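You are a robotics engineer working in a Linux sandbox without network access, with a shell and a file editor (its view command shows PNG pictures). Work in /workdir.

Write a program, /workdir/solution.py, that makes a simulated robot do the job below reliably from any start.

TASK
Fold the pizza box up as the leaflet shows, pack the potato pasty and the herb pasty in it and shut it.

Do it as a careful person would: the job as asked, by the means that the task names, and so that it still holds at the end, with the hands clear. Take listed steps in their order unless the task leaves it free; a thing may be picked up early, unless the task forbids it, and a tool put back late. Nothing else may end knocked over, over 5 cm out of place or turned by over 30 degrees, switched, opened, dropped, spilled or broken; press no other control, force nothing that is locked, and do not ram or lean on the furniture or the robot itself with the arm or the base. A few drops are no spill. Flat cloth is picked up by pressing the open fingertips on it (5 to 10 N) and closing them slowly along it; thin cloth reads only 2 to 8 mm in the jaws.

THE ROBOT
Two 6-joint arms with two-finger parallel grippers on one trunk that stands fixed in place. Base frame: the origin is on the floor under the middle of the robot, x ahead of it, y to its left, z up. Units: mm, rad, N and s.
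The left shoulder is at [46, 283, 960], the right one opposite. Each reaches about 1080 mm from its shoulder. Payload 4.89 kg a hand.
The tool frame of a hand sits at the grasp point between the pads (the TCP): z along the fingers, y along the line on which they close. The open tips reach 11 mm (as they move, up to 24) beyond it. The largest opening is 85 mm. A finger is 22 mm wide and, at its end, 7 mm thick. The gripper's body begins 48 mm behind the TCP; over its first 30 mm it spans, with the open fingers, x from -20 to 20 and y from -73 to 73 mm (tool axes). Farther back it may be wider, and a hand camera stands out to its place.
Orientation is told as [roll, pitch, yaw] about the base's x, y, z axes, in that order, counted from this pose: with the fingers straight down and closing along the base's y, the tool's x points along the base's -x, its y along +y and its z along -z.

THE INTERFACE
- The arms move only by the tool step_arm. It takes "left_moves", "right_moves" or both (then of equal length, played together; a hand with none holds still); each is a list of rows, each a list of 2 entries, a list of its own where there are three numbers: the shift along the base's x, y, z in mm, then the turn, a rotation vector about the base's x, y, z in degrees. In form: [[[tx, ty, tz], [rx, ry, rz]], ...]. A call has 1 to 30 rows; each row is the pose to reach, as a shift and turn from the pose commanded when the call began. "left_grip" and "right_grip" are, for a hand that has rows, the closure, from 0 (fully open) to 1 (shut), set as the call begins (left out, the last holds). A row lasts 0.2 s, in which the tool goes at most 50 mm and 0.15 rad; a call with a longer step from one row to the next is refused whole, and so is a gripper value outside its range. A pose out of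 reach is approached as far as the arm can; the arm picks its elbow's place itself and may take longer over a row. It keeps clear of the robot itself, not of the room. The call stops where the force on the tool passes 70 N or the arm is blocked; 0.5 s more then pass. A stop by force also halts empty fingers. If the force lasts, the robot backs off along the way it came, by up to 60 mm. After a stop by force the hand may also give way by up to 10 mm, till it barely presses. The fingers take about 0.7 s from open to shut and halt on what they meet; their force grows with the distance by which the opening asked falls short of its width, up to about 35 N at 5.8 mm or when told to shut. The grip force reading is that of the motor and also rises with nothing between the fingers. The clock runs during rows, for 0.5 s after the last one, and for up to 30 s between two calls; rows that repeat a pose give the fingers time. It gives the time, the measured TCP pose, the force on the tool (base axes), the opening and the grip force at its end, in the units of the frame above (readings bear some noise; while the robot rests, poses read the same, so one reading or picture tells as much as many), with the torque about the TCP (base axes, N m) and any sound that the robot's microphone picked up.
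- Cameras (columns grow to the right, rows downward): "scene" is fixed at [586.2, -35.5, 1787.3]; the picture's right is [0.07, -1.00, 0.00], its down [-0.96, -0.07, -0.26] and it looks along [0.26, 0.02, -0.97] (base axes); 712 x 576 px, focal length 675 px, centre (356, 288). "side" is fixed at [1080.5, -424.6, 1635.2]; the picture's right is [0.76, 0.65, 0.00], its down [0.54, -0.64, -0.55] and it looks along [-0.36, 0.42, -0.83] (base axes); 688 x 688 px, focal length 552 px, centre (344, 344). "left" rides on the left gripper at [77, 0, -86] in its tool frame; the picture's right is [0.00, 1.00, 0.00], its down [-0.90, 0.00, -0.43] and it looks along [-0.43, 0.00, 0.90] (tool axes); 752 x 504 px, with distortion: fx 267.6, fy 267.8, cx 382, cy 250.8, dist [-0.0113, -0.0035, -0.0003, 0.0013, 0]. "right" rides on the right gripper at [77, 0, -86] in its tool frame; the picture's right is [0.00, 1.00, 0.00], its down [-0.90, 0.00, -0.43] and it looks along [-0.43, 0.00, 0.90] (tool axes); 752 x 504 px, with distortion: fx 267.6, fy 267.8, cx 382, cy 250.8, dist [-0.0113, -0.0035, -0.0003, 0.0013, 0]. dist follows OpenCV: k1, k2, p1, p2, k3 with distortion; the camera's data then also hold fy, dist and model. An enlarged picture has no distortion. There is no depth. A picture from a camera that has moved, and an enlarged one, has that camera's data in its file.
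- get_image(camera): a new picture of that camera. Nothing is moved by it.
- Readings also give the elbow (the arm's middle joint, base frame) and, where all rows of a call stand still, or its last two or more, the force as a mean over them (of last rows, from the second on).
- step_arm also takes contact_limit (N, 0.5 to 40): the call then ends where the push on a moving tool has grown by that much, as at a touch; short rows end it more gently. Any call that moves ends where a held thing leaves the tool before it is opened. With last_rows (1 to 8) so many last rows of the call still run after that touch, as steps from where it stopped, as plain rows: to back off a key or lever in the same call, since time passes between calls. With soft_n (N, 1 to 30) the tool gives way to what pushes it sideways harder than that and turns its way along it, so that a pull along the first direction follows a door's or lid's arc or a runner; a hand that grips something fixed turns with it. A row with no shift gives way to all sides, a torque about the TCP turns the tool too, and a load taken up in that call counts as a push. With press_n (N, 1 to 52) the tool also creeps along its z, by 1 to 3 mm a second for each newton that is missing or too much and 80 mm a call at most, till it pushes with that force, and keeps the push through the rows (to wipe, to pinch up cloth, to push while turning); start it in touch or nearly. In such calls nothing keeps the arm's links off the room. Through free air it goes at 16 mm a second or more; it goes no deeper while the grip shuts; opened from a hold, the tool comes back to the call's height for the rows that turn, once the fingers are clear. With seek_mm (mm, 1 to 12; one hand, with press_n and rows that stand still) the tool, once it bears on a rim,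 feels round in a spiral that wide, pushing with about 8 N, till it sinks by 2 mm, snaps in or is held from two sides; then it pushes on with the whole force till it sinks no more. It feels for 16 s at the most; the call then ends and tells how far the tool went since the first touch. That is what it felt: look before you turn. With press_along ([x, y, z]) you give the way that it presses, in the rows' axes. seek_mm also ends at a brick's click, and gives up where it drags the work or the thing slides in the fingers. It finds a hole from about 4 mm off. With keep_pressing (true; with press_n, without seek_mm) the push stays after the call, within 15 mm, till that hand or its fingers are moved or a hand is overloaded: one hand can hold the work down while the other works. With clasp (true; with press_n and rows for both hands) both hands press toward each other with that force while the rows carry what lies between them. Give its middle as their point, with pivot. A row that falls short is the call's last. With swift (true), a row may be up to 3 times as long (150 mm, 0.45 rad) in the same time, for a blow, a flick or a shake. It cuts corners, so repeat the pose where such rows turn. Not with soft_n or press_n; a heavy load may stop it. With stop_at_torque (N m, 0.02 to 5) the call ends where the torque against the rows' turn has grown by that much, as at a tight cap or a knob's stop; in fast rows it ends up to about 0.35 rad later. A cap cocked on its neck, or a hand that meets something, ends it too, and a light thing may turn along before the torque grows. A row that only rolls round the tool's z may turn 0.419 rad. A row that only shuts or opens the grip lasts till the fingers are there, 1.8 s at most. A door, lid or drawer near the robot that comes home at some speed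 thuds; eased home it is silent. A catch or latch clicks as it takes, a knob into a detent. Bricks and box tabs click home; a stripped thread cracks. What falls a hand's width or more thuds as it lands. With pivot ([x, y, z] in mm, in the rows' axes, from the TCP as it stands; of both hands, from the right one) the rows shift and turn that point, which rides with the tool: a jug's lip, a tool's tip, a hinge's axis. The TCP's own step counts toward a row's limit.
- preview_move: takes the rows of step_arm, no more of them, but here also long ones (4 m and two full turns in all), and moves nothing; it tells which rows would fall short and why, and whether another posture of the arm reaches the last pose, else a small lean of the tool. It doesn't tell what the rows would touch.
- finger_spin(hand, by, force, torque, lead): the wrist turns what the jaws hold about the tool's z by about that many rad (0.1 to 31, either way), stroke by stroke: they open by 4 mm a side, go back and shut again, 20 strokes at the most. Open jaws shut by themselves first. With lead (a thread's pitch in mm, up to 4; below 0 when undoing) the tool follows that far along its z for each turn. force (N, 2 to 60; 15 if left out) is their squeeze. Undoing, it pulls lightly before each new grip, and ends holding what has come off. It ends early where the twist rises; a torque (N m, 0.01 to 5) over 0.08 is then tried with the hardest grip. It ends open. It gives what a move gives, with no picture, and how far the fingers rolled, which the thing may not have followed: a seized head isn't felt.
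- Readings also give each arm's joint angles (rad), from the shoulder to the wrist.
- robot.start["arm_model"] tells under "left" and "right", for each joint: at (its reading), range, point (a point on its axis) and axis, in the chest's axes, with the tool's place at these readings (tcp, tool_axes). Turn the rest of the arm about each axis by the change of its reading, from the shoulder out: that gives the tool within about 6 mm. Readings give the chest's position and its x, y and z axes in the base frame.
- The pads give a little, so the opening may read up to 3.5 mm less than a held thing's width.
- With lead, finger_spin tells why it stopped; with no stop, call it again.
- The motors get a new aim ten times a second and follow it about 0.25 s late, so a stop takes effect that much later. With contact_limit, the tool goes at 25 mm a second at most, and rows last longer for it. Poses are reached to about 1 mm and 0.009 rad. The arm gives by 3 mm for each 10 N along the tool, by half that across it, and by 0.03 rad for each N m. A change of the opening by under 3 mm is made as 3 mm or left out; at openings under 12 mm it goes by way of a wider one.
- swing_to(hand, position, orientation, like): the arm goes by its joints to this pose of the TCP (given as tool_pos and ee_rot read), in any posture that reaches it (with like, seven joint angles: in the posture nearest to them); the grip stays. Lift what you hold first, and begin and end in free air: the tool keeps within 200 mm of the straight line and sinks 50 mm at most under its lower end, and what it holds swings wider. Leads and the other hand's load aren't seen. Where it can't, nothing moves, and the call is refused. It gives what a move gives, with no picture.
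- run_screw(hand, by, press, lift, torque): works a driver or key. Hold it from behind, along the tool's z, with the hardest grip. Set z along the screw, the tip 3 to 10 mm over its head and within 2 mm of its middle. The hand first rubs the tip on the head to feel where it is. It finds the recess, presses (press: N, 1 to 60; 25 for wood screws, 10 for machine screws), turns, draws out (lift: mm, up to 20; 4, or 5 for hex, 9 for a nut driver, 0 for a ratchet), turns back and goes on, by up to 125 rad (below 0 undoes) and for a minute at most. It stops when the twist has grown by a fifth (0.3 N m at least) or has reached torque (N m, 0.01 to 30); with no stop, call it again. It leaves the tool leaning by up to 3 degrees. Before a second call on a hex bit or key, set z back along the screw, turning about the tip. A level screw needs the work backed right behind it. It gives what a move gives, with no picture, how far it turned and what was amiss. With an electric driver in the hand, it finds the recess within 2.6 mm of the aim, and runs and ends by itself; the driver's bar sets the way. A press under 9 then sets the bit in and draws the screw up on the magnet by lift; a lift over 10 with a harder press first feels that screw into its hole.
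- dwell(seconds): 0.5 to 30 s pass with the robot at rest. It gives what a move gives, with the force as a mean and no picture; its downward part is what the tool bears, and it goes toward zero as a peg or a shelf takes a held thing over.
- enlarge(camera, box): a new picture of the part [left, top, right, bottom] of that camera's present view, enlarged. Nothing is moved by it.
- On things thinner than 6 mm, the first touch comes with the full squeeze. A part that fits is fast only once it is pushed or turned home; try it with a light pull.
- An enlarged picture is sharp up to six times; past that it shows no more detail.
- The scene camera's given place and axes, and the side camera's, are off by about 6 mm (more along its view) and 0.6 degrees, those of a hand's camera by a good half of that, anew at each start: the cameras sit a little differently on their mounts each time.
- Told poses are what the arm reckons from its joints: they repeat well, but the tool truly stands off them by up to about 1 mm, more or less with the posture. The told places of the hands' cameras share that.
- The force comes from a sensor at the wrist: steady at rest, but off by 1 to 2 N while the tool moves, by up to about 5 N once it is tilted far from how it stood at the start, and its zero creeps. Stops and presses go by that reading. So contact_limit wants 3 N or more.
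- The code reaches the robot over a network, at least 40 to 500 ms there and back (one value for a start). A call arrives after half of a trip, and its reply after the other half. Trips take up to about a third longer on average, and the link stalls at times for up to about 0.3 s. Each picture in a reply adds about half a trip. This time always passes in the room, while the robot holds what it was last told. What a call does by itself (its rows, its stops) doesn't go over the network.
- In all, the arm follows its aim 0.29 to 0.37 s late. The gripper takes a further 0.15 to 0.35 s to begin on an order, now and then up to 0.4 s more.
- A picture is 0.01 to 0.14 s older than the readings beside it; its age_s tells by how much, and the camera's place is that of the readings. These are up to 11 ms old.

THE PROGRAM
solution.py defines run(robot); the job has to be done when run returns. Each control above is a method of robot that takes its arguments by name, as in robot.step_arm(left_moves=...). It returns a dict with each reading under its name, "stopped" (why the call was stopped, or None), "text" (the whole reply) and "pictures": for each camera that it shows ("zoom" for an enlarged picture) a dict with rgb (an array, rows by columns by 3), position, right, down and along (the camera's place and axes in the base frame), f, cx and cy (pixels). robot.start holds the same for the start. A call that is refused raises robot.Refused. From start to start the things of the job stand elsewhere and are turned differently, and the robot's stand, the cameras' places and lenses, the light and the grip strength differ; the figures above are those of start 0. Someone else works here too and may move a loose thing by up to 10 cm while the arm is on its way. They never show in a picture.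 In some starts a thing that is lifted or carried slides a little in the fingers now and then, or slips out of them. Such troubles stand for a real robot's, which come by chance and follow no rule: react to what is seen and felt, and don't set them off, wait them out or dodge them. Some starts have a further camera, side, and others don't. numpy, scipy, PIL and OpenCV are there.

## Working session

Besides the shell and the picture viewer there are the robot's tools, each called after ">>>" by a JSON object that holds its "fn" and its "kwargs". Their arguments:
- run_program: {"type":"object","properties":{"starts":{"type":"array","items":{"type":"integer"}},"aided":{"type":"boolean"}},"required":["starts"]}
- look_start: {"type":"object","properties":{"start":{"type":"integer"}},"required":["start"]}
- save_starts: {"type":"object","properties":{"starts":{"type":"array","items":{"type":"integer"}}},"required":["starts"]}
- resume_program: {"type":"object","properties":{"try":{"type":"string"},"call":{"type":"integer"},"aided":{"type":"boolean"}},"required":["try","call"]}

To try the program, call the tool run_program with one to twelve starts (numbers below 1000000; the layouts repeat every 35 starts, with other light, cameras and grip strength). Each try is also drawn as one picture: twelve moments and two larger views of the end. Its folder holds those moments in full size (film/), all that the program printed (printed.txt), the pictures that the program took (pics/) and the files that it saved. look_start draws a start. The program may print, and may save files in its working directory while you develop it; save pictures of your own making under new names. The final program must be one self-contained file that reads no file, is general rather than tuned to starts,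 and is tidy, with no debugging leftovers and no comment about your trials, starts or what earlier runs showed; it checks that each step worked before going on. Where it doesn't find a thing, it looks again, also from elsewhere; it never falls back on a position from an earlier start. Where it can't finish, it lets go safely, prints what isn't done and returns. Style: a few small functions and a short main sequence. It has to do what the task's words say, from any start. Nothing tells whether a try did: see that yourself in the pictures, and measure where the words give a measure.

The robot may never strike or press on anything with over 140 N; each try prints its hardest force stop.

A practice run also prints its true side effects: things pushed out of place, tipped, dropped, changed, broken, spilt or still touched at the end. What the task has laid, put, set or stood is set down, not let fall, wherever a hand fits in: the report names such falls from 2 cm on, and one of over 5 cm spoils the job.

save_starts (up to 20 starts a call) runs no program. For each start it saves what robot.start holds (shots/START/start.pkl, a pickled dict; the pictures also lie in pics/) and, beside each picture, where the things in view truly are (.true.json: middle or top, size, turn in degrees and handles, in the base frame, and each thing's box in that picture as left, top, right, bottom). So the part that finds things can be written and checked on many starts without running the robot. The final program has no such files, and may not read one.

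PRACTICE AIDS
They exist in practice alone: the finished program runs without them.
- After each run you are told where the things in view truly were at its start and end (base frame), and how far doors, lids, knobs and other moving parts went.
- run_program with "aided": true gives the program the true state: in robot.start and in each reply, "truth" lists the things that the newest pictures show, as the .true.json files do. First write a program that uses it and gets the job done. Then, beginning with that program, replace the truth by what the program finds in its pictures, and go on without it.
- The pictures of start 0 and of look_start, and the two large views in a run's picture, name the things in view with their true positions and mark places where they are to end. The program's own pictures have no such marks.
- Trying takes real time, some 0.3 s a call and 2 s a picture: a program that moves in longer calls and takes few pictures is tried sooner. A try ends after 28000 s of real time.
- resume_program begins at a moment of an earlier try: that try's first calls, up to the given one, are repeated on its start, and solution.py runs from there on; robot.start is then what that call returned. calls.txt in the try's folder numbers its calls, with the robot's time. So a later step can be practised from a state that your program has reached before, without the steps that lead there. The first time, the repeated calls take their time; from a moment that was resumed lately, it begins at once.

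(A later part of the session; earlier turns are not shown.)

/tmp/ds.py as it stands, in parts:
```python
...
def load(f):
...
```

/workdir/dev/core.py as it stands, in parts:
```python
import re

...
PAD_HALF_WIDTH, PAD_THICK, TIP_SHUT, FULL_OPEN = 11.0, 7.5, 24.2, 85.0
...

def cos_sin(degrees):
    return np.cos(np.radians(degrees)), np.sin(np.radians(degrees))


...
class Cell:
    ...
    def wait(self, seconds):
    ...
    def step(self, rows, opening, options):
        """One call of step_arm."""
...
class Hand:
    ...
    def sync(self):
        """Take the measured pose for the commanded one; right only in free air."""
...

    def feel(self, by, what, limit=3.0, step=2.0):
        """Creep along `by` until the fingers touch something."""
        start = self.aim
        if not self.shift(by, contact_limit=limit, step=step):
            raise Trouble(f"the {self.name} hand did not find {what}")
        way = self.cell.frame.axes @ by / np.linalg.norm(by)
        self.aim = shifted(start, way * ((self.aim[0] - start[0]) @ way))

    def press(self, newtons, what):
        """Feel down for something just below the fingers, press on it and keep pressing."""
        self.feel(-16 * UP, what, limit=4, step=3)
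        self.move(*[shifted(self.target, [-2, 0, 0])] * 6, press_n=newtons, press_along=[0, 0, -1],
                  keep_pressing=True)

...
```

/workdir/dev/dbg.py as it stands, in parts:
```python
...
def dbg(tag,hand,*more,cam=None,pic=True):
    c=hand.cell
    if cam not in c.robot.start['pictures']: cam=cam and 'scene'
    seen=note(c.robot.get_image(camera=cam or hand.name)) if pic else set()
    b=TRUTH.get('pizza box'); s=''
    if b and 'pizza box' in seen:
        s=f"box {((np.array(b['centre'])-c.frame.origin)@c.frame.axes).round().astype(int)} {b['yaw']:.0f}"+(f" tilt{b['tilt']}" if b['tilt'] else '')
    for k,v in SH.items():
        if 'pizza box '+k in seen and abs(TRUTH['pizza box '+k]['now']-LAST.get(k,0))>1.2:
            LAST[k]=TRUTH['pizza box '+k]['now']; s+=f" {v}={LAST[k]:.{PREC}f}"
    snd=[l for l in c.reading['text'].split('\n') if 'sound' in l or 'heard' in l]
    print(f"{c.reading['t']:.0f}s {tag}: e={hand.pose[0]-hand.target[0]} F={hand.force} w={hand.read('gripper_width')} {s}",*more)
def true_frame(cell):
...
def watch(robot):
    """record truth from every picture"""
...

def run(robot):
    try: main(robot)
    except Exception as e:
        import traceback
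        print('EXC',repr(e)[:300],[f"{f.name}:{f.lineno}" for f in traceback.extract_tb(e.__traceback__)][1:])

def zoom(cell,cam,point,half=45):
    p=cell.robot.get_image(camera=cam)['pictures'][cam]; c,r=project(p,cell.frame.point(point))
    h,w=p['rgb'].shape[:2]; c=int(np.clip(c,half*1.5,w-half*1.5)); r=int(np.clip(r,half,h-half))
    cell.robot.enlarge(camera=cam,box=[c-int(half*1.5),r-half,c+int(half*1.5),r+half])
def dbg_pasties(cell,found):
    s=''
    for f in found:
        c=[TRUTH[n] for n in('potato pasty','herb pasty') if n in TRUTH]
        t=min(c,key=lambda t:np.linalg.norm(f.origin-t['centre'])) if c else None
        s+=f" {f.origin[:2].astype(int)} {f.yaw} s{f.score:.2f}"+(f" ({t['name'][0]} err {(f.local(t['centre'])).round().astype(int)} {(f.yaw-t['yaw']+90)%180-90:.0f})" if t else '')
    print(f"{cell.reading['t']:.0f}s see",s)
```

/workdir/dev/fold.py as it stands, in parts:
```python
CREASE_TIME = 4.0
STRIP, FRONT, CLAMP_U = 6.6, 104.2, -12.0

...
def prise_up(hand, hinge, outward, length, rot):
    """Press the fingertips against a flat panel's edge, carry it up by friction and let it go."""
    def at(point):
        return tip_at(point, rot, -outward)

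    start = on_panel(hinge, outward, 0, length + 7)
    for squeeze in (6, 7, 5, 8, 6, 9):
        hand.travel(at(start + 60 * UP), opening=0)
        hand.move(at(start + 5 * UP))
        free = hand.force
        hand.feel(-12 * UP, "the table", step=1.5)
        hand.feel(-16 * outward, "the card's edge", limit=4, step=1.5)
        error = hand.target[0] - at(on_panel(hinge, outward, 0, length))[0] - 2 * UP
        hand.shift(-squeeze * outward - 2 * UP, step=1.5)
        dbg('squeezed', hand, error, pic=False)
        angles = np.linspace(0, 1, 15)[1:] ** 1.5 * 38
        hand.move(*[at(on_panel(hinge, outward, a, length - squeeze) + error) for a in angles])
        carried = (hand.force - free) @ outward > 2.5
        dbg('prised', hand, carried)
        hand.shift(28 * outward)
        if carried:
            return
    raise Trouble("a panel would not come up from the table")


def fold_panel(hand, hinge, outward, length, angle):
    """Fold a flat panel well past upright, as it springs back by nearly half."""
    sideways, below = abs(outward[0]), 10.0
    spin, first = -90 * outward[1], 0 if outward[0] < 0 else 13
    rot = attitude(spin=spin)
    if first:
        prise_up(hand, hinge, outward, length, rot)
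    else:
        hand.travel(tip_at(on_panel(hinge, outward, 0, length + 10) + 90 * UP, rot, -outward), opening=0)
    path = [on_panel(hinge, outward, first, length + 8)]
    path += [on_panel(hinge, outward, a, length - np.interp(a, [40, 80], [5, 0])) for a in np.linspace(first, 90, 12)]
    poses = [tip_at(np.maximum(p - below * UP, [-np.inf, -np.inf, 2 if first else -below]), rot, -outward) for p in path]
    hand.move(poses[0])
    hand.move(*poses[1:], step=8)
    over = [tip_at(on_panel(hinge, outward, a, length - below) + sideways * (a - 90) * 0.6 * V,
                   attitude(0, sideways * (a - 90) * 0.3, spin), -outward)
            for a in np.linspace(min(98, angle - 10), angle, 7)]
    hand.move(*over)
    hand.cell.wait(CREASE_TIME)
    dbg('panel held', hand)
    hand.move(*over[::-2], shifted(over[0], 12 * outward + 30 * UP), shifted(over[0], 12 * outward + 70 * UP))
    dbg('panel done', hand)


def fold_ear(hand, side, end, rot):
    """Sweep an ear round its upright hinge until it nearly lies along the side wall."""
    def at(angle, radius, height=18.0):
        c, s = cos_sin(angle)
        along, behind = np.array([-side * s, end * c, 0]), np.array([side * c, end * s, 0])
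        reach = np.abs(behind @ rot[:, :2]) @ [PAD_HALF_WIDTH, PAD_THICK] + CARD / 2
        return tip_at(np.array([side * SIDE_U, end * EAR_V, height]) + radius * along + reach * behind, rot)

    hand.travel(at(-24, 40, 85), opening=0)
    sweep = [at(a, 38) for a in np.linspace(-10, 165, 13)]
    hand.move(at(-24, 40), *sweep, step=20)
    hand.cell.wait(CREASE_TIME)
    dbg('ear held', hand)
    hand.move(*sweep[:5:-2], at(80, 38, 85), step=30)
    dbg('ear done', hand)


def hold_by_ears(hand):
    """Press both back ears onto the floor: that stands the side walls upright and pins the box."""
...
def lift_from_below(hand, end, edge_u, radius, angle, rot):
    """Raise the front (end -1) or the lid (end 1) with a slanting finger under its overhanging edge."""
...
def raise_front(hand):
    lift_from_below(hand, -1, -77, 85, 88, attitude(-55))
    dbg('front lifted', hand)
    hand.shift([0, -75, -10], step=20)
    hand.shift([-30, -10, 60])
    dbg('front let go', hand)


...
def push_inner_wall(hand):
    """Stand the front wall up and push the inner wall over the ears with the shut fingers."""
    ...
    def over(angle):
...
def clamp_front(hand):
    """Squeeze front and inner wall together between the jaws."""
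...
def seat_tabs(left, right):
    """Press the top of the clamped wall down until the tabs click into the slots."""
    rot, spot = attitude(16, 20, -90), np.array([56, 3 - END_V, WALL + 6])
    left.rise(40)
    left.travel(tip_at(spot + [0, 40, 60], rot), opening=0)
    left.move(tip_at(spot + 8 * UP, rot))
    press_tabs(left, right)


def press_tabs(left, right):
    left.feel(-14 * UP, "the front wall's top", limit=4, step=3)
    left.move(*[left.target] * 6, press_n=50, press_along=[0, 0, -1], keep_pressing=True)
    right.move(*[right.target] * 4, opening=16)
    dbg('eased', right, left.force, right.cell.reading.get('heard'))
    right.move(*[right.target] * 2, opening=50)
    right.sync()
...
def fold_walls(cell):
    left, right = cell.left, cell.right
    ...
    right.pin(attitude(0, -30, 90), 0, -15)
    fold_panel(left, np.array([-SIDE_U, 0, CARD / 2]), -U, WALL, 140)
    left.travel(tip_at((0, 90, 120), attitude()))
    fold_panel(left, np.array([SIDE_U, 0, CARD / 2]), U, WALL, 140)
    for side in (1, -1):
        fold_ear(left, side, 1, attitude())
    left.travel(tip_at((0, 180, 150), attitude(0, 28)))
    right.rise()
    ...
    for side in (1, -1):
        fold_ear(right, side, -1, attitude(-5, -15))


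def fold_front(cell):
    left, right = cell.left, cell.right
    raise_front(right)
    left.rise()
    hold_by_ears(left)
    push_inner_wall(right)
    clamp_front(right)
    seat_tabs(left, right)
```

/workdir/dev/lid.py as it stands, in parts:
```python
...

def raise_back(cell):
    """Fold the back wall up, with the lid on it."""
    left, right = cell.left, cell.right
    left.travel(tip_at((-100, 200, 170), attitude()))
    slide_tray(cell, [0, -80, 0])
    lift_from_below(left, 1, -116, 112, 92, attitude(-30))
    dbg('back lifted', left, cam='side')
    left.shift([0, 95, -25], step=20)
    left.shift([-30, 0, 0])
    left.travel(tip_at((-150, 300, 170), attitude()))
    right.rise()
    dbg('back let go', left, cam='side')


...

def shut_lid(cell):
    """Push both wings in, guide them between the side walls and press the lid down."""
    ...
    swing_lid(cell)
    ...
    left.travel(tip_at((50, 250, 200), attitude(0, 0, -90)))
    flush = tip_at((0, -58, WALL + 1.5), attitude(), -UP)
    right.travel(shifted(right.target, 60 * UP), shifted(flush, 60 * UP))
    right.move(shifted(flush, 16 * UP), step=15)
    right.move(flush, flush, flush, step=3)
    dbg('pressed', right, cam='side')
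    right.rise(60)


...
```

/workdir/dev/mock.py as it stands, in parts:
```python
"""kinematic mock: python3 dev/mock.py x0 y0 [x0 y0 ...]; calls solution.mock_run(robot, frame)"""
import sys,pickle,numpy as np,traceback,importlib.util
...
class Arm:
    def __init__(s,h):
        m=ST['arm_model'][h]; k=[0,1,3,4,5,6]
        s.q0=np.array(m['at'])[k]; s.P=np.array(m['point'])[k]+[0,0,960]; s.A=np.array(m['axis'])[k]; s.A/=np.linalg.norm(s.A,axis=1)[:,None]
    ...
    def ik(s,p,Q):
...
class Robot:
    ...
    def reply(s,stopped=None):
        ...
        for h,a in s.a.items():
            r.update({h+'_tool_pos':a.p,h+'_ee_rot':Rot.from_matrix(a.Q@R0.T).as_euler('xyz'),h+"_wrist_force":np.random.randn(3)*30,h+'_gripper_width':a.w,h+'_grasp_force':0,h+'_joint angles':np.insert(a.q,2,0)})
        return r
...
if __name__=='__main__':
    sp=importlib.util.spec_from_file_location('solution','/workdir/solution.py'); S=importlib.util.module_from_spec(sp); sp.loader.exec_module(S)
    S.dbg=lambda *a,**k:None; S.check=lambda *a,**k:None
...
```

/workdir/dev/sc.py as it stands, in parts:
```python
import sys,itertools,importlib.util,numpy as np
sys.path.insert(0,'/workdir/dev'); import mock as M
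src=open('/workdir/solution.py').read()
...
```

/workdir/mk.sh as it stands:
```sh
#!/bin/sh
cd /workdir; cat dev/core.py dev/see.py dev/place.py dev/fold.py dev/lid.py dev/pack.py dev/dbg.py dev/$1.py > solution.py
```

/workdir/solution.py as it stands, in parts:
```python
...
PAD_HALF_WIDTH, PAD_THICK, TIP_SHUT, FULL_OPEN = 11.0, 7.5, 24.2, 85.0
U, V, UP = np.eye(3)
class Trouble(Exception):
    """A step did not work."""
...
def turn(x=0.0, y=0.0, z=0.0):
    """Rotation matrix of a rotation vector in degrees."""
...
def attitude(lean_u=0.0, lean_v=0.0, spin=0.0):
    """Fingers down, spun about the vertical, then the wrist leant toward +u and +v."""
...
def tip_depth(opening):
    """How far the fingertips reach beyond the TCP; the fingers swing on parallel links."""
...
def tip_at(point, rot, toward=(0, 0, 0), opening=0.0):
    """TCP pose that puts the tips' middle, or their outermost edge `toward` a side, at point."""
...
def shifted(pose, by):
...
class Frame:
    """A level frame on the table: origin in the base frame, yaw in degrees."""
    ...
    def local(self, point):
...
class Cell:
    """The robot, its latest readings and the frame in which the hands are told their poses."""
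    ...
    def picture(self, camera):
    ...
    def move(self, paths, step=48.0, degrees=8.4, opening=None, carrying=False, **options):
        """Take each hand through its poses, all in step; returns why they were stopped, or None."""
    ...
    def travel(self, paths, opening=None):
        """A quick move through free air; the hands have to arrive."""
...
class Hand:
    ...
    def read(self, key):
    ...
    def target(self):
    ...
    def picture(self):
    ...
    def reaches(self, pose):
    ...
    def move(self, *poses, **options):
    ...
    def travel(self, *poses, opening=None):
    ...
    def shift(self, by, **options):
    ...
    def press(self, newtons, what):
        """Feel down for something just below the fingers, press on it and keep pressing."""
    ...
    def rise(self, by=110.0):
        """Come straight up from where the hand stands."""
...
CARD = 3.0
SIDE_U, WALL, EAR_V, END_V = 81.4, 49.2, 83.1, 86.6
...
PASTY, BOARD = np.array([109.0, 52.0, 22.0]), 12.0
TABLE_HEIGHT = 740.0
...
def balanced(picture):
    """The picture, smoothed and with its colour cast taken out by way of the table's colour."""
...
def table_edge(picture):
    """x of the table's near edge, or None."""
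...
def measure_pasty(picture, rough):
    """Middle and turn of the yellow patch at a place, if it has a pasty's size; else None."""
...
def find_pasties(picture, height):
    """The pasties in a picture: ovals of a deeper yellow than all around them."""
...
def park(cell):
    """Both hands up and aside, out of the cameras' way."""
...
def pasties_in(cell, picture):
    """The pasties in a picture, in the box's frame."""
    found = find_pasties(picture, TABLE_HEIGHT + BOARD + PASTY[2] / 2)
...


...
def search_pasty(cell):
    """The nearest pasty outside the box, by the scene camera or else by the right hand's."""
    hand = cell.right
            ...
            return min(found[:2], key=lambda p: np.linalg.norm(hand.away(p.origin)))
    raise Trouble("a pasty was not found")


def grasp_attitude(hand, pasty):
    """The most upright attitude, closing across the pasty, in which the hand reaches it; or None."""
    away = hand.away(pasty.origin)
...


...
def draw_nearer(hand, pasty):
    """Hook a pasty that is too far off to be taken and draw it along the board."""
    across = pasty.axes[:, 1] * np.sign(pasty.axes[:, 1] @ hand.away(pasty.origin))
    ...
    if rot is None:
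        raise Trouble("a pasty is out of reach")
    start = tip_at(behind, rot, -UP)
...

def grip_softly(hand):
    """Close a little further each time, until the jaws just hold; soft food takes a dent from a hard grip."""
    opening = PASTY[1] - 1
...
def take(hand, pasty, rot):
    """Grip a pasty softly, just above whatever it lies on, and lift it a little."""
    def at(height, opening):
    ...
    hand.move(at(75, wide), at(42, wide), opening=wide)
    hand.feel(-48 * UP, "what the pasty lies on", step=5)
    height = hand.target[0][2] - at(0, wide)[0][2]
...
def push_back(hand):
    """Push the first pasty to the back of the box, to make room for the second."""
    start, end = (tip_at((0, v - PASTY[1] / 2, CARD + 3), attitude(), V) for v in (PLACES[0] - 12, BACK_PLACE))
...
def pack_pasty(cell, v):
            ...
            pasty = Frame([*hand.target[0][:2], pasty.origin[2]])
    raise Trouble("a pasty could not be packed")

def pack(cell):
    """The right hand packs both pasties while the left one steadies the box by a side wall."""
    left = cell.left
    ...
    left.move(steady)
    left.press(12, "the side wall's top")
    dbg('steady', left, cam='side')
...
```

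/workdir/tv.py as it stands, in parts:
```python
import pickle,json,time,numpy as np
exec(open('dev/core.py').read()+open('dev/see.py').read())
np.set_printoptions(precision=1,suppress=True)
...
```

```bash
cd /workdir && cat > dev/pack.py <<'EOF'
GRIP, WIDE, LET_GO = 50.0, 76.0, 59.0
PLACES, BACK_PLACE = (12.0, -14.0), 50.0
CARRY_LOW, CARRY_HIGH = 44.0, 68.0


def pasties_in(cell, picture, ground=BOARD):
    """The pasties in a picture, in the box's frame."""
    found = find_pasties(picture, TABLE_HEIGHT + ground + PASTY[2] / 2)
    dbg_pasties(cell, found)
    return [Frame(cell.frame.local(pasty.origin), (pasty.yaw - cell.frame.yaw + 90) % 180 - 90) for pasty in found]


def in_box(pasty):
    return np.abs(pasty.origin[:2]).max() < SIDE_U + 10


def astride(spot, height, rot, opening=GRIP):
    """TCP pose with the parted fingertips on both sides of a spot, their lowest corner at a height."""
    sag = np.abs(rot[2, :2]) @ [PAD_HALF_WIDTH, opening / 2 + PAD_THICK]
    return tip_at((spot[0], spot[1], height + sag), rot, opening=opening)


def outstretched(hand, point, lean, spin):
    away = hand.away(point)
    return turn(z=np.degrees(np.arctan2(away[1], away[0]))) @ attitude(-lean, 0, spin)


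def overview(hand, spot):
    """A pose from which the hand's camera looks nearly straight down on a spot, however far off."""
    point = np.array([spot[0], spot[1], 170.0])
    away = hand.away(point)
    reach = np.linalg.norm(away)
    lean = np.degrees(np.arcsin(np.clip((reach - 830) / 300, 0, 0.6)))
    return point - max(0.0, 1 - 1000 / reach) * away, outstretched(hand, point, lean, -90)


def search_pasty(cell):
    """The nearest pasty outside the box, by the scene camera or else by the right hand's."""
    hand = cell.right
    hand.travel(shifted(hand.target, (200 - hand.target[0][2]) * UP), ((-40, -380, 260), attitude()), opening=85)
    for spot in (None, (120, -400), (250, -250), (120, -160), (150, -580), (-80, -220), (350, -450)):
        if spot:
            hand.travel(overview(hand, spot))
        found = [p for p in pasties_in(cell, hand.picture() if spot else cell.picture("scene")) if not in_box(p)]
        if found:
            return min(found, key=lambda p: np.linalg.norm(hand.away(p.origin)))
    raise Trouble("a pasty was not found")


def grasp_attitude(hand, pasty):
    """The most upright attitude, closing across the pasty, in which the hand reaches it; or None."""
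    away = hand.away(pasty.origin)
    spot = pasty.origin + 8 * away / np.linalg.norm(away)
    yaws = sorted((yaw for yaw in pasty.yaw + np.array([-180, 0, 180]) if abs(yaw) < 115), key=abs)
    rots = (turn(z=yaw) @ attitude(-along, -across * np.sign(away @ turn(z=yaw)[:, 1]))
            for along in (0, 12, 24, 35) for across in (0, 7) for yaw in yaws)
    return next((rot for rot in rots if hand.reaches(astride(spot, 100, rot))), None)


def look_closely(hand, pasty):
    """Come down over a pasty, look by look; returns it (None if it is gone) and the attitude to take it in."""
    boxed = in_box(pasty)
    for height in (100, 60, 60, 60):
        rot = grasp_attitude(hand, pasty)
        hand.travel(overview(hand, pasty.origin) if rot is None else astride(pasty.origin, height + 20 * boxed, rot),
                    opening=WIDE)
        seen = [p for p in pasties_in(hand.cell, hand.picture(), CARD if boxed else BOARD) if in_box(p) == boxed]
        before, pasty = pasty, min(seen, key=lambda p: np.linalg.norm(pasty.local(p.origin)), default=None)
        if pasty is None:
            break
        if height < 100 and np.linalg.norm(before.local(pasty.origin)[:2]) < 8 and abs(before.axes[:, 0] @ pasty.axes[:, 1]) < 0.1:
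            return pasty, grasp_attitude(hand, pasty)
    return None, None


def draw_nearer(hand, pasty):
    """Hook a pasty that is too far off to be taken and draw it along the board."""
    across = pasty.axes[:, 1] * np.sign(pasty.axes[:, 1] @ hand.away(pasty.origin))
    behind = pasty.origin * [1, 1, 0] + 56 * across + (BOARD + 3) * UP
    poses = (astride(behind, behind[2], outstretched(hand, behind, lean, -180), 0) for lean in (30, 40, 50, 58))
    start = next((pose for pose in poses if hand.reaches(shifted(pose, 6 * across + 35 * UP))), None)
    if start is None:
        raise Trouble("a pasty is out of reach")
    hand.travel(shifted(start, 110 * UP - 60 * across), shifted(start, 35 * UP), opening=0)
    hand.move(start, step=12)
    dbg('behind', hand)
    hand.move(shifted(start, -85 * across), step=10)
    dbg('drawn', hand)
    hand.move(shifted(start, -75 * across), shifted(start, 100 * UP - 75 * across))
    return Frame(pasty.origin - 65 * across, pasty.yaw)


def grip_softly(hand):
    """Close a little further each time, until the jaws just hold; soft food takes a dent from a hard grip."""
    hand.move(*[hand.target] * 3, opening=PASTY[1] + 4)
    dbg('probed', hand, hand.read('grasp_force'), pic=False)
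    if hand.read("grasp_force") > 3:
        return False
    opening = PASTY[1] - 1
    while opening > PASTY[1] - 10:
        hand.move(*[hand.target] * 3, opening=opening)
        dbg('gripped', hand, round(opening, 1), hand.read('grasp_force'), pic=False)
        if hand.read("grasp_force") > 3:
            return True
        opening = min(opening - 0.5, hand.read("gripper_width") - 1.7)
        hand.move(*[hand.target] * 2, opening=opening + 6)
    return False


def take(hand, pasty, rot):
    """Grip a pasty softly, just above whatever it lies on, and lift it a little."""
    wide, highest = (LET_GO + 2, CARD + 5) if in_box(pasty) else (WIDE, BOARD + 5)

    def at(height, opening=wide):
        return astride(pasty.origin, height, rot, opening)

    hand.move(at(58), at(40), opening=wide)
    hand.feel(-46 * UP, "what the pasty lies on", step=3)
    ground = hand.target[0][2] - at(0)[0][2]
    dbg('felt', hand, round(ground, 1), pic=False)
    if ground < highest:
        hand.move(at(ground + 2, GRIP))
        if grip_softly(hand) and not hand.move(at(ground + 6, GRIP), at(CARRY_LOW, GRIP), step=12, carrying=True):
            return True
        hand.move(*[hand.target] * 2, opening=wide)
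    hand.move(at(100))
    return False


def offset_in_hand(hand):
    """How far along u the held pasty sits off the middle of the jaws."""
    frame, (place, rot) = hand.cell.frame, hand.pose
    middle = place + tip_depth(GRIP) * rot[:, 2] + (PASTY[2] / 2 - 3) * UP
    held = measure_pasty(hand.picture(), Frame(frame.point(middle), frame.yaw))
    dbg_pasties(hand.cell, [held] if held else [])
    return 0.0 if held is None else np.clip(frame.local(held.origin)[0] - middle[0], -30, 30)


def put(hand, v):
    """Carry the pasty low to the box and set it down on the floor, unless it slips out on the way."""
    (u_from, v_from, _), grasp = hand.target
    rot = attitude(-np.degrees(np.arcsin(abs(grasp[2, 0]))))
    path = [shifted(hand.target, min(0, -175 - v_from) * V), astride((0, -175), CARRY_LOW, rot),
            astride((0, -155), CARRY_HIGH, rot)]
    if max(abs(u_from), abs(v_from)) < 150:
        path = [shifted(hand.target, (CARRY_HIGH - CARRY_LOW) * UP)]
    lost = hand.move(*path, astride((0, v), CARRY_HIGH, rot), step=30, carrying=True)
    if not lost:
        spot = (-offset_in_hand(hand), v)
        lost = hand.move(astride(spot, CARRY_HIGH, rot), astride(spot, 22, rot), step=15, carrying=True)
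    if not lost:
        hand.shift(-22 * UP, contact_limit=3, step=2, carrying=True)
    dbg('set', hand, lost, hand.target[0], hand.read('grasp_force'), pic=False)
    hand.move(*[shifted(hand.target, UP)] * 3, opening=LET_GO)
    hand.rise(90)


def look_into_box(hand):
    """The pasties that lie in the box, the foremost first."""
    hand.travel(shifted(hand.target, (150 - hand.target[0][2]) * UP), ((20, 0, 150), attitude()), opening=85)
    return sorted(filter(in_box, pasties_in(hand.cell, hand.picture(), CARD)), key=lambda p: p.origin[1])


def pack_pasty(cell, number):
    """Bring one more pasty to its place on the box's floor; returns where it is seen to lie."""
    hand, v, pasty = cell.right, PLACES[number], None
    for _ in range(8):
        pasty, rot = look_closely(hand, pasty or search_pasty(cell))
        if pasty and rot is None:
            pasty = draw_nearer(hand, pasty)
        elif pasty and take(hand, pasty, rot):
            put(hand, v)
            packed = look_into_box(hand)
            pasty = packed[0] if len(packed) > number else None
            if pasty and np.all(np.abs([pasty.origin[0], pasty.origin[1] - v, pasty.yaw]) < [17, 14, 20]):
                return pasty
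    raise Trouble("a pasty could not be packed")


def push_back(hand, pasty):
    """Push the first pasty to the back of the box, to make room for the second."""
    start, end = (tip_at((pasty.origin[0], v - PASTY[1] / 2, CARD + 3), attitude(), V)
                  for v in (pasty.origin[1] - 14, BACK_PLACE))
    hand.travel(shifted(start, 70 * UP), opening=0)
    hand.move(shifted(start, 25 * UP))
    hand.move(start, end, shifted(end, -6 * V), step=10)
    hand.rise()


def pack(cell):
    """The right hand packs both pasties while the left one steadies the box by a side wall."""
    left = cell.left
    steady = tip_at((SIDE_U, 66, WALL + 14), attitude(12, 30, -135))
    cell.right.travel(shifted(cell.right.target, [0, -80, 30]), ((-40, -380, 260), attitude()))
    left.travel(shifted(left.target, 90 * UP), shifted(steady, [0, 0, 130]), opening=0)
    left.move(steady)
    left.press(12, "the side wall's top")
    dbg('steady', left, cam='side')
    push_back(cell.right, pack_pasty(cell, 0))
    pack_pasty(cell, 1)
    left.rise(150)


EOF
python3 - <<'EOF'
s=open('/workdir/dev/dbg.py').read()
s=s.replace('''f" {f.origin[:2].astype(int)} {f.yaw} s{f.score:.2f}"''','''f" {cell.frame.local(f.origin)[:2].astype(int)} {f.yaw:.0f}"''')
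open('/workdir/dev/dbg.py','w').write(s)
EOF
./mk.sh full; cat > /tmp/r.py <<'EOF'
import sys,json,pickle,numpy as np,importlib.util; sys.path.insert(0,'/workdir/dev')
import mock
sp=importlib.util.spec_from_file_location('solution','/workdir/solution.py'); S=importlib.util.module_from_spec(sp); sp.loader.exec_module(S)
S.dbg=lambda *a,**k:None; S.dbg_pasties=S.dbg
np.set_printoptions(precision=2,suppress=True)
print(np.array(mock.ST['arm_model']['right']['range']))
def preview(s,right_moves):
    import copy; a=copy.deepcopy(s.a['right']); d,r=right_moves[0]; p0,Q0=a.p,a.Q
    for k in np.linspace(0,1,8)[1:]: e=a.ik(p0+k*np.array(d),S.turn(*k*np.array(r))@Q0)
    return {'text':'short' if e>.5 else 'ok'}
mock.Robot.preview_move=preview; mock.DEPTH=3
for i in (0,3,4,7,8,9,10,12,15,17):
    st=pickle.load(open(f'/workdir/shots/{i}/start.pkl','rb'))
    T={x['name']:x for c in st['pictures'] for x in json.load(open(f'/workdir/shots/{i}/pics/000_{c}.true.json'))['things']}
    edge=S.table_edge(S.balanced(st['pictures']['scene']))
    r=mock.Robot(); cell=S.Cell(r); cell.frame=S.Frame([edge+50,99,740]); h=cell.right
    cell.left.travel(S.tip_at((S.SIDE_U, 66, S.WALL + 3), S.attitude(12, 30, -135)),opening=0); r.log.clear()
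    P=sorted([S.Frame(cell.frame.local(T[n]['centre']),(T[n]['yaw']+90)%180-90) for n in('potato pasty','herb pasty')],key=lambda p:np.linalg.norm(h.away(p.origin)))
    S.Hand.picture=lambda s:None; S.measure_pasty=lambda *a:None; S.grip_softly=lambda h:True; out=f'{i} edge{edge:.0f}'
    def feel(s,by,what,**k): s.shift(-28*S.UP)
    S.Hand.feel=feel
    for k,p in enumerate(P):
        h.travel(((-40,-380,260),S.attitude()))
        while True:
            S.pasties_in=lambda *a:[p]
            _,rot=S.look_closely(h,p)
            if rot is not None: break
            try: p=S.draw_nearer(h,p); out+=' draw'
            except S.Trouble as e: out+=' FAIL'; break
        if rot is None: continue
        out+=f" {p.origin[:2].astype(int)} lean {np.degrees(np.arcsin(rot[2,:2])).round()}"
        S.take(h,p,rot); S.put(h,S.PLACES[k]); S.look_into_box(h)
    L=r.log; print(out,'| err',[(k[:14],round(g['err'])) for k,g in L.items() if g['err']>.5],'gap',round(min(g['gap'] for g in L.values())),'low',round(min(g['low'] for g in L.values())),'lim',round(min(g['lim'] for g in L.values()),1))
EOF
python3 /tmp/r.py
```

```text
[[-2.97  2.97]
 [-1.66  1.95]
 [ 0.    0.  ]
 [ 0.03  2.86]
 [-1.15  4.76]
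 [-2.97  2.97]
 [-3.05  3.05]]
0 edge589 [ 229 -338] lean [0. 0.] [ 323 -373] lean [ 0. -7.] | err [] gap 49 low 74 lim 0.7
3 edge642 [ 123 -326] lean [0. 0.] [ 220 -299] lean [0. 0.] | err [] gap 49 low 74 lim 0.8
4 edge571 [ 274 -277] lean [0. 0.] [ 357 -221] lean [-24.   7.] | err [] gap 49 low 69 lim 0.6
7 edge568 [ 305 -339] lean [0. 0.] draw [ 339 -332] lean [0. 7.] | err [] gap 49 low 74 lim 0.0
8 edge632 [ 219 -350] lean [0. 0.] [ 311 -391] lean [-12.  -7.] | err [] gap 49 low 74 lim 0.7
9 edge593 [ 132 -514] lean [0. 0.] [ 172 -422] lean [0. 0.] | err [] gap 49 low 74 lim 1.0
10 edge633 [ 314 -274] lean [-24.   0.] draw [ 346 -288] lean [-24.  -7.] | err [('949 122 self.r', 4), ('952 122 self.r', 7), ('954 122 self.r', 5)] gap 59 low 39 lim 0.0
12 edge677 [  65 -355] lean [0. 0.] [ 165 -348] lean [0. 0.] | err [] gap 50 low 74 lim 0.9
15 edge614 [ 153 -186] lean [0. 0.] [ 245 -147] lean [0. 7.] | err [] gap 49 low 74 lim 0.7
17 edge567 [ 117 -279] lean [0. 0.] [ 178 -200] lean [0. 0.] | err [] gap 49 low 74 lim 1.0
```

```bash
cd /workdir && sed -i 's/outstretched(hand, behind, lean, -180)/outstretched(hand, behind, lean, -160)/' dev/pack.py && ./mk.sh full && sed -i 's/for i in (0,3,4,7,8,9,10,12,15,17)/for i in (7,10)/; s/mock.DEPTH=3/mock.DEPTH=1/' /tmp/r.py && python3 /tmp/r.py; grep -h "held\|prised\|back lifted\|front lifted\|push:\|front up\|eased" runs/035_start7/printed.txt runs/035_start15/printed.txt | cut -c1-150
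```

```text
[[-2.97  2.97]
 [-1.66  1.95]
 [ 0.    0.  ]
 [ 0.03  2.86]
 [-1.15  4.76]
 [-2.97  2.97]
 [-3.05  3.05]]
7 edge568 [ 305 -339] lean [0. 0.] draw [ 339 -332] lean [0. 7.] | err [] gap 49 low 74 lim 0.4
10 edge633 [ 314 -274] lean [-24.   0.] draw [ 346 -288] lean [-24.  -7.] | err [] gap 59 low 40 lim 0.3
70s panel held: e=[-0.5 -0.9  1.8] F=[-4.2 -2.7  3.7] w=0.0 box [ 2 -1  1] -1 Ls=136 Lfe=-3 Lbe=-2
90s prised: e=[-0.3 -0.6 -0.2] F=[ 0.5  0.2 -0.5] w=0.0 box [1 0 1] -1 Rs=6 False
104s prised: e=[ 3.7 -0.3  2. ] F=[10.1  2.   2.5] w=0.0 box [1 0 1] -1 Rs=40 True
118s panel held: e=[ 1.1 -1.5  2.3] F=[ 4.  -3.1  5.6] w=0.0 box [1 0 1] -1 Rs=138 Rfe=-6 Rbe=-6
131s ear held: e=[-0.9 -0.8 -0.2] F=[-0.5 -0.1  0.3] w=0.0 box [1 0 1] -1 Rs=76 Rbe=156
145s ear held: e=[-0.  -0.6 -0.4] F=[0.9 0.4 0.9] w=0.0 box [1 0 1] -1 Ls=74 Lbe=161
173s ear held: e=[ 0.1 -1.5 -0.1] F=[-0.5 -0.8 -0.1] w=0.0 box [ 0 -1  1] -2 Rs=74 Rfe=158
188s ear held: e=[-0.2 -0.8 -0.3] F=[0.9 0.  0. ] w=0.0 box [ 0 -1  1] -2 Lfe=158
200s front lifted: e=[-0.  -0.7 -0.5] F=[ 1.2 -1.3 -0.6] w=0.0 box [ 0 -1  1] -2 F=90 T=4 I=2
  220s EXTRA None stopped in row 5 (left hand): the held thing left the tool; the commanded pose is now the measured one
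220s front up: e=[0. 0. 0.] F=[ 0.  -1.8  0.7] w=0.0 box [-1  0  1] -2 F=60
223s push: e=[-0.  -1.   0.2] F=[-0.1 -3.1  1.4] w=0.0 box [-1  0  2] -2 F=91 T=24 I=13
226s push: e=[-0.1  0.6  1.5] F=[ 0.4 -1.2  3.6] w=0.0 box [-1  0  1] -2 T=58
230s push: e=[-0.   2.   2.7] F=[1.2 3.3 5. ] w=0.0 box [-1  0  1] -2 T=72 I=74
  252s EXTRA None stopped in row 1 (right hand): the held thing left the tool; the commanded pose is now the measured one
269s eased: e=[ 1.3 -0.1  2.8] F=[ 0.3  0.1 -0.2] w=16.1 box [-1  0  2] -1 Ls=90 Rs=90 Rbe=92 T=95 I=85 [-11.7   0.8  49.8] click, click
299s back lifted: e=[-2.   0.4 -1.8] F=[-5.1  3.8 -5.2] w=0.0 box [1 3 1] -1 B=91 lid=6 Lw=6
336s panel held: e=[-1.2 -1.4  0.8] F=[-3.4 -2.7  1.7] w=0.0 box [ 0  9 41] -1 tilt27 Lw=98
354s prised: e=[ 5.5 -0.3  3.5] F=[15.5 -0.4  3.8] w=0.0 box [ 0  9 41] -1 tilt27 Rw=34 True
367s panel held: e=[ 1.3 -0.9  0.6] F=[ 5.  -2.4  1.8] w=0.0 box [ 0  9 41] -1 tilt27 Rw=100
385s prised: e=[0.4 5.3 3. ] F=[-1.6 15.   5.1] w=0.0 box [ 0  9 41] -1 tilt27 flap=34 True
398s panel held: e=[ 0.5 -0.   0.8] F=[ 1.3 -0.7  3.4] w=0.0 box [ 0  9 41] -1 tilt27 flap=168
  436s EXTRA None stopped in row 3 (right hand): the held thing left the tool; the commanded pose is now the measured one
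  443s EXTRA None stopped in row 3 (right hand): the held thing left the tool; the commanded pose is now the measured one
120s panel held: e=[-0.6 -1.1  1.1] F=[-3.5 -3.5  6.4] w=0.0 box [ 0 -1  1] 0 Ls=137 Lfe=-5 Lbe=-5
137s prised: e=[4.9 0.3 3.3] F=[12.8  0.5  2.5] w=0.0 box [ 0 -1  1] 0 Rs=35 True
150s panel held: e=[ 1.  -1.2  2.4] F=[ 3.  -4.2  4.4] w=0.0 box [ 0 -1  1] 0 Rs=137 Rfe=-4 Rbe=-4
164s ear held: e=[-0.2 -0.3 -0.1] F=[-0.2 -0.6 -0.5] w=0.0 box [ 0 -1  1] 0 Rs=74 Rbe=157
177s ear held: e=[ 0.1 -0.8 -0.3] F=[-0.4  0.  -0.1] w=0.0 box [ 0 -1  1] 0 Ls=75 Lbe=160
203s ear held: e=[ 0. -0.  1.] F=[-0.4 -0.1  0. ] w=0.0 box [-1 -1  1] 0 Rfe=160
216s ear held: e=[ 0.6 -0.4  0.2] F=[1.4 0.2 0.6] w=0.0 box [-1 -1  1] 0 Lfe=157
226s front lifted: e=[ 0.2 -0.3  0.3] F=[ 0.5 -2.7 -0.4] w=0.0 box [-1 -1  1] 0 Lfe=93 F=91 T=4 I=3
  237s EXTRA None stopped in row 3 (left hand): the held thing left the tool; the commanded pose is now the measured one
246s front up: e=[-0.3  0.4  0.7] F=[-0.6 -0.8  0.3] w=0.0 box [-1 -1  1] 0 F=88 T=4 I=4
250s push: e=[-0.   0.1  1.9] F=[-0.3 -2.   2.7] w=0.0 box [-1  0  1] 0 F=91 T=24 I=13
253s push: e=[-0.5  1.1  2.3] F=[0.  0.3 3.3] w=0.0 box [-1  0  1] 0 T=57
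255s push: e=[-0.3  2.9  3. ] F=[0.9 4.7 5. ] w=0.0 box [-1  0  1] 0 T=70 I=70
  275s EXTRA None stopped in row 1 (right hand): the held thing left the tool; the commanded pose is now the measured one
291s eased: e=[ 0.1 -0.5  0.8] F=[-0.3 -0.4  0.4] w=16.4 box [-1  1  2] 0 T=95 I=86 [-12.9  -0.9  47.3] click, click
318s back lifted: e=[-2.2  1.6 -2.2] F=[-6.3  3.4 -6.9] w=0.0 box [0 4 1] 0 B=91 lid=6 Lw=6
352s panel held: e=[-1.6 -0.9  0.4] F=[-4.7 -3.4  1. ] w=0.0 box [ 0  8 40] 0 tilt26 Lw=98
368s prised: e=[4.6 0.3 3.4] F=[14.4 -2.5  3. ] w=0.0 box [ 0  8 40] 0 tilt26 Rw=34 True
381s panel held: e=[ 0.8 -0.8  0.4] F=[ 3.7 -3.3  0.5] w=0.0 box [ 0  8 40] 0 tilt26 Rw=100
398s prised: e=[-0.8  5.6  2.5] F=[-5.3 15.7  5.8] w=0.0 box [ 0  8 40] 0 tilt26 flap=33 True
411s panel held: e=[-0.5  0.1  1.1] F=[ 0.3 -1.2  2.2] w=0.0 box [ 0  8 40] 0 tilt26 flap=167
```

```bash
cd /workdir && python3 - <<'EOF'
def sub(f,a,b):
    s=open(f).read(); assert s.count(a)==1,(f,a,s.count(a)); open(f,'w').write(s.replace(a,b))
F='dev/fold.py'; L='dev/lid.py'; C='dev/core.py'
sub(C,'''def cos_sin(degrees):''','''def until_done(step, *arguments, tries=3):
    """Repeat a step until it tells that it worked."""
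    if not any(step(*arguments) for _ in range(tries)):
        raise Trouble(f"'{step.__name__.replace('_', ' ')}' failed {tries} times")


def cos_sin(degrees):''')
sub(C,'''    def press(self, newtons, what):''','''    def hold_and_leave(self, seconds, *way_off, **options):
        """Keep still for a while, then move off; returns the force that the work had put up."""
        self.cell.wait(seconds)
        held = self.force
        dbg('held', self)
        self.move(*way_off, **options)
        self.cell.wait(0.5)
        return held - self.force

    def press(self, newtons, what):''')
# panels
sub(F,'''        hand.feel(-16 * outward, "the card's edge", limit=4, step=1.5)
''','''        if not hand.touches(-16 * outward, limit=4, step=1.5):
            hand.shift(28 * outward)
            return
''')
sub(C,'''    def feel(self, by, what, limit=3.0, step=2.0):
        """Creep along `by` until the fingers touch something."""
        start = self.aim
        if not self.shift(by, contact_limit=limit, step=step):
            raise Trouble(f"the {self.name} hand did not find {what}")
        way = self.cell.frame.axes @ by / np.linalg.norm(by)
        self.aim = shifted(start, way * ((self.aim[0] - start[0]) @ way))
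''','''    def touches(self, by, limit=3.0, step=2.0):
        """Creep along `by`, no farther than to the first touch; tells whether there was one."""
        start, way = self.aim, self.cell.frame.axes @ by / np.linalg.norm(by)
        stopped = self.shift(by, contact_limit=limit, step=step)
        self.aim = shifted(start, way * ((self.aim[0] - start[0]) @ way))
        return bool(stopped)

    def feel(self, by, what, limit=3.0, step=2.0):
        if not self.touches(by, limit, step):
            raise Trouble(f"the {self.name} hand did not find {what}")
''')
sub(F,'''    hand.cell.wait(CREASE_TIME)
    dbg('panel held', hand)
    hand.move(*over[::-2], shifted(over[0], 12 * outward + 30 * UP), shifted(over[0], 12 * outward + 70 * UP))
    dbg('panel done', hand)
''','''    spring = hand.hold_and_leave(CREASE_TIME, *over[::-2], *[shifted(over[0], 12 * outward + up * UP) for up in (30, 70)])
    c, s = cos_sin(angle)
    dbg('PANEL', hand, round(spring @ (s * outward - c * UP), 1))
    return spring @ (s * outward - c * UP) > 0.8
''')
sub(F,'''    """Fold a flat panel well past upright, as it springs back by nearly half."""''','''    """Fold a flat panel well past upright, as it springs back by nearly half; tells whether it was felt."""''')
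sub(F,'''    hand.cell.wait(CREASE_TIME)
    dbg('ear held', hand)
    hand.move(*sweep[:5:-2], at(80, 38, 85), step=30)
    dbg('ear done', hand)
''','''    spring = hand.hold_and_leave(CREASE_TIME, *sweep[:5:-2], at(80, 38, 85), step=30)
    dbg('EAR', hand, spring, round(spring @ [-0.93 * side, 0.37 * end, 0], 1))
    return True
''')
sub(F,'''    hand.move(at(-24, 40), *sweep, step=20)
''','''    hand.move(at(-24, 40), step=20)
    hand.cell.wait(0.5); free = hand.force
    hand.move(*sweep[:5], step=20)
    hand.cell.wait(0.5); mid = hand.force - free
    dbg('mid', hand, mid, round(mid @ [0.67 * side, 0.74 * end, 0], 1), pic=False)
    hand.move(*sweep[5:], step=20)
''')
sub(F,'''    dbg('front lifted', hand)
    hand.shift([0, -75, -10], step=20)
    hand.shift([-30, -10, 60])
    dbg('front let go', hand)
''','''    spring = hand.hold_and_leave(1, shifted(hand.target, [0, -75, -10]), shifted(hand.target, [-30, -85, 50]), step=20)
    dbg('FRONT', hand, spring)
    return spring @ -V > 0.3
''')
sub(F,'''    left.move(tip_at(spot + 8 * UP, rot))
    press_tabs(left, right)


def press_tabs(left, right):
    left.feel(-14 * UP, "the front wall's top", limit=4, step=3)
    left.move(*[left.target] * 6, press_n=50, press_along=[0, 0, -1], keep_pressing=True)
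    right.move(*[right.target] * 4, opening=16)
    dbg('eased', right, left.force, right.cell.reading.get('heard'))
''','''    left.move(tip_at(spot + 8 * UP, rot))
    left.feel(-14 * UP, "the front wall's top", limit=4, step=3)
    left.move(*[left.target] * 6, press_n=52, press_along=[0, 0, -1], keep_pressing=True)
    for opening in (16, 0, 20, 0, 14):
        right.move(*[right.target] * 4, opening=opening)
        dbg('eased', right, left.force, right.cell.clicks)
        if right.cell.clicks >= TABS:
            break
''')
sub(F,'''STRIP, FRONT, CLAMP_U = 6.6, 104.2, -12.0''','''STRIP, FRONT, CLAMP_U, TABS = 6.6, 104.2, -12.0, 2''')
sub(F,'''    fold_panel(left, np.array([-SIDE_U''','''    until_done(fold_panel, left, np.array([-SIDE_U''')
sub(F,'''    fold_panel(left, np.array([SIDE_U''','''    until_done(fold_panel, left, np.array([SIDE_U''')
sub(F,'''fold_ear(left, side''','''until_done(fold_ear, left, side''')
sub(F,'''fold_ear(right, side''','''until_done(fold_ear, right, side''')
sub(F,'''def fold_front(cell):
    left, right = cell.left, cell.right
    raise_front(right)
    left.rise()
    hold_by_ears(left)
    push_inner_wall(right)
    clamp_front(right)
    seat_tabs(left, right)
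''','''def lock_front(left, right):
    """Roll the inner wall over the front ears and seat its tabs; tells whether they clicked."""
    left.rise()
    hold_by_ears(left)
    push_inner_wall(right)
    clamp_front(right)
    seat_tabs(left, right)
    return left.cell.clicks >= TABS


def fold_front(cell):
    until_done(raise_front, cell.right)
    cell.clicks = 0
    until_done(lock_front, cell.left, cell.right)

''')
sub(L,'''def raise_back(cell):
    """Fold the back wall up, with the lid on it."""
''','''def lift_lid(hand):
    lift_from_below(hand, 1, -116, 112, 92, attitude(-30))
    spring = hand.hold_and_leave(1, shifted(hand.target, [0, 95, -25]), shifted(hand.target, [-30, 95, -25]), step=20)
    dbg('BACK', hand, spring, cam='side')
    hand.travel(tip_at((-150, 300, 170), attitude()))
    return spring @ V > 0.3


def raise_back(cell):
    """Fold the back wall up, with the lid on it."""
''')
sub(L,'''    lift_from_below(left, 1, -116, 112, 92, attitude(-30))
    dbg('back lifted', left, cam='side')
    left.shift([0, 95, -25], step=20)
    left.shift([-30, 0, 0])
    left.travel(tip_at((-150, 300, 170), attitude()))
    right.rise()
    dbg('back let go', left, cam='side')
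''','''    until_done(lift_lid, left)
    right.rise()
''')
s=open(L).read().replace('    fold_panel(left,','    until_done(fold_panel, left,'); open(L,'w').write(s)
sub(L,'''    flush = tip_at((0, -58, WALL + 1.5), attitude(), -UP)
    right.travel(shifted(right.target, 60 * UP), shifted(flush, 60 * UP))
    right.move(shifted(flush, 16 * UP), step=15)
    right.move(flush, flush, flush, step=3)
    dbg('pressed', right, cam='side')
    right.rise(60)
''','''    until_done(press_lid_down, right)
''')
sub(L,'''def shut_lid(cell):''','''def press_lid_down(hand):
    """Press the lid onto the walls, let it go and feel whether it stays there."""
    flush = tip_at((0, -58, WALL + 1.5), attitude(), -UP)
    hand.travel(shifted(hand.target, 60 * UP), shifted(flush, 60 * UP))
    hand.move(shifted(flush, 16 * UP), step=15)
    hand.move(flush, flush, flush, step=3)
    dbg('pressed', hand, cam='side')
    hand.move(*[shifted(flush, 30 * UP)] * 5)
    hand.feel(-36 * UP, "the lid")
    gap = hand.target[0][2] - flush[0][2]
    dbg('LID', hand, round(gap, 1), pic=False)
    hand.rise(60)
    return gap < 8


def shut_lid(cell):''')
EOF
cat > dev/main.py <<'EOF'
def let_go(cell):
    """Set down a pasty that is still held, and take both hands clear."""
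    for hand in (cell.right, cell.left):
        hand.sync()
        if hand.read("grasp_force") > 2 and hand.read("gripper_width") > PASTY[1] - 10:
            hand.touches(-80 * UP, step=3)
        if hand.read("gripper_width") > 5:
            hand.move(*[hand.target] * 3, opening=min(FULL_OPEN, hand.read("gripper_width") + 10))
        hand.rise(100)
    park(cell)


def run(robot):
    cell = Cell(robot)
    to_do = [place_blank, fold_walls, fold_front, raise_back, fold_lid, pack, shut_lid, push_onto_table, park]
    try:
        while to_do:
            to_do[0](cell)
            to_do.pop(0)
        print("The box is folded, packed and shut.")
    except (Trouble, robot.Refused) as trouble:
        dbg_trace(trouble)
        print(f"Stopped, as {trouble}. Not done:", ", ".join(step.__name__.replace("_", " ") for step in to_do))
        with contextlib.suppress(Trouble, robot.Refused):
            let_go(cell)
EOF
sed -i 's/^import re$/import contextlib\nimport re/' dev/core.py
python3 - <<'EOF'
s=open('/workdir/dev/dbg.py').read()
i=s.index('def run(robot):'); j=s.index('def zoom')
s=s[:i]+'''def dbg_trace(e):
    import traceback
    print('EXC',repr(e)[:300],[f"{f.name}:{f.lineno}" for f in traceback.extract_tb(e.__traceback__)][1:])
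def run(robot):
    try: main(robot)
    except Exception as e: dbg_trace(e)

'''+s[j:]
open('/workdir/dev/dbg.py','w').write(s)
EOF
cat > dev/full.py <<'EOF'
def mock_run(robot):
    global locate, pack_pasty, until_done
    locate=lambda cell,o,h,spot,l: cell.left.travel((np.array(spot,float),attitude()))
    pack_pasty=lambda *a:Frame((0,12,14))
    until_done=lambda f,*a:f(*a)
    cell=Cell(robot); cell.frame=true_frame(cell)
    for f in (fold_walls, fold_front, raise_back, fold_lid, pack, shut_lid, push_onto_table, park): f(cell)
def main(robot):
    real_run(watch(robot))
EOF
cat > mk.sh <<'EOF'
#!/bin/bash
cd /workdir
if [ "$1" = final ]; then cat dev/{core,see,place,fold,lid,pack,main}.py | grep -v '^ *dbg' > solution.py
else (cat dev/{core,see,place,fold,lid,pack}.py; sed 's/^def run(/def real_run(/' dev/main.py; cat dev/dbg.py dev/$1.py) > solution.py; fi
EOF
./mk.sh full; D=3 python3 dev/mock.py 620 170 730 170 | awk '/ERR/ || /gap-/ || /gap[0-9] /' ; echo mock done
```

```text
mock done
```

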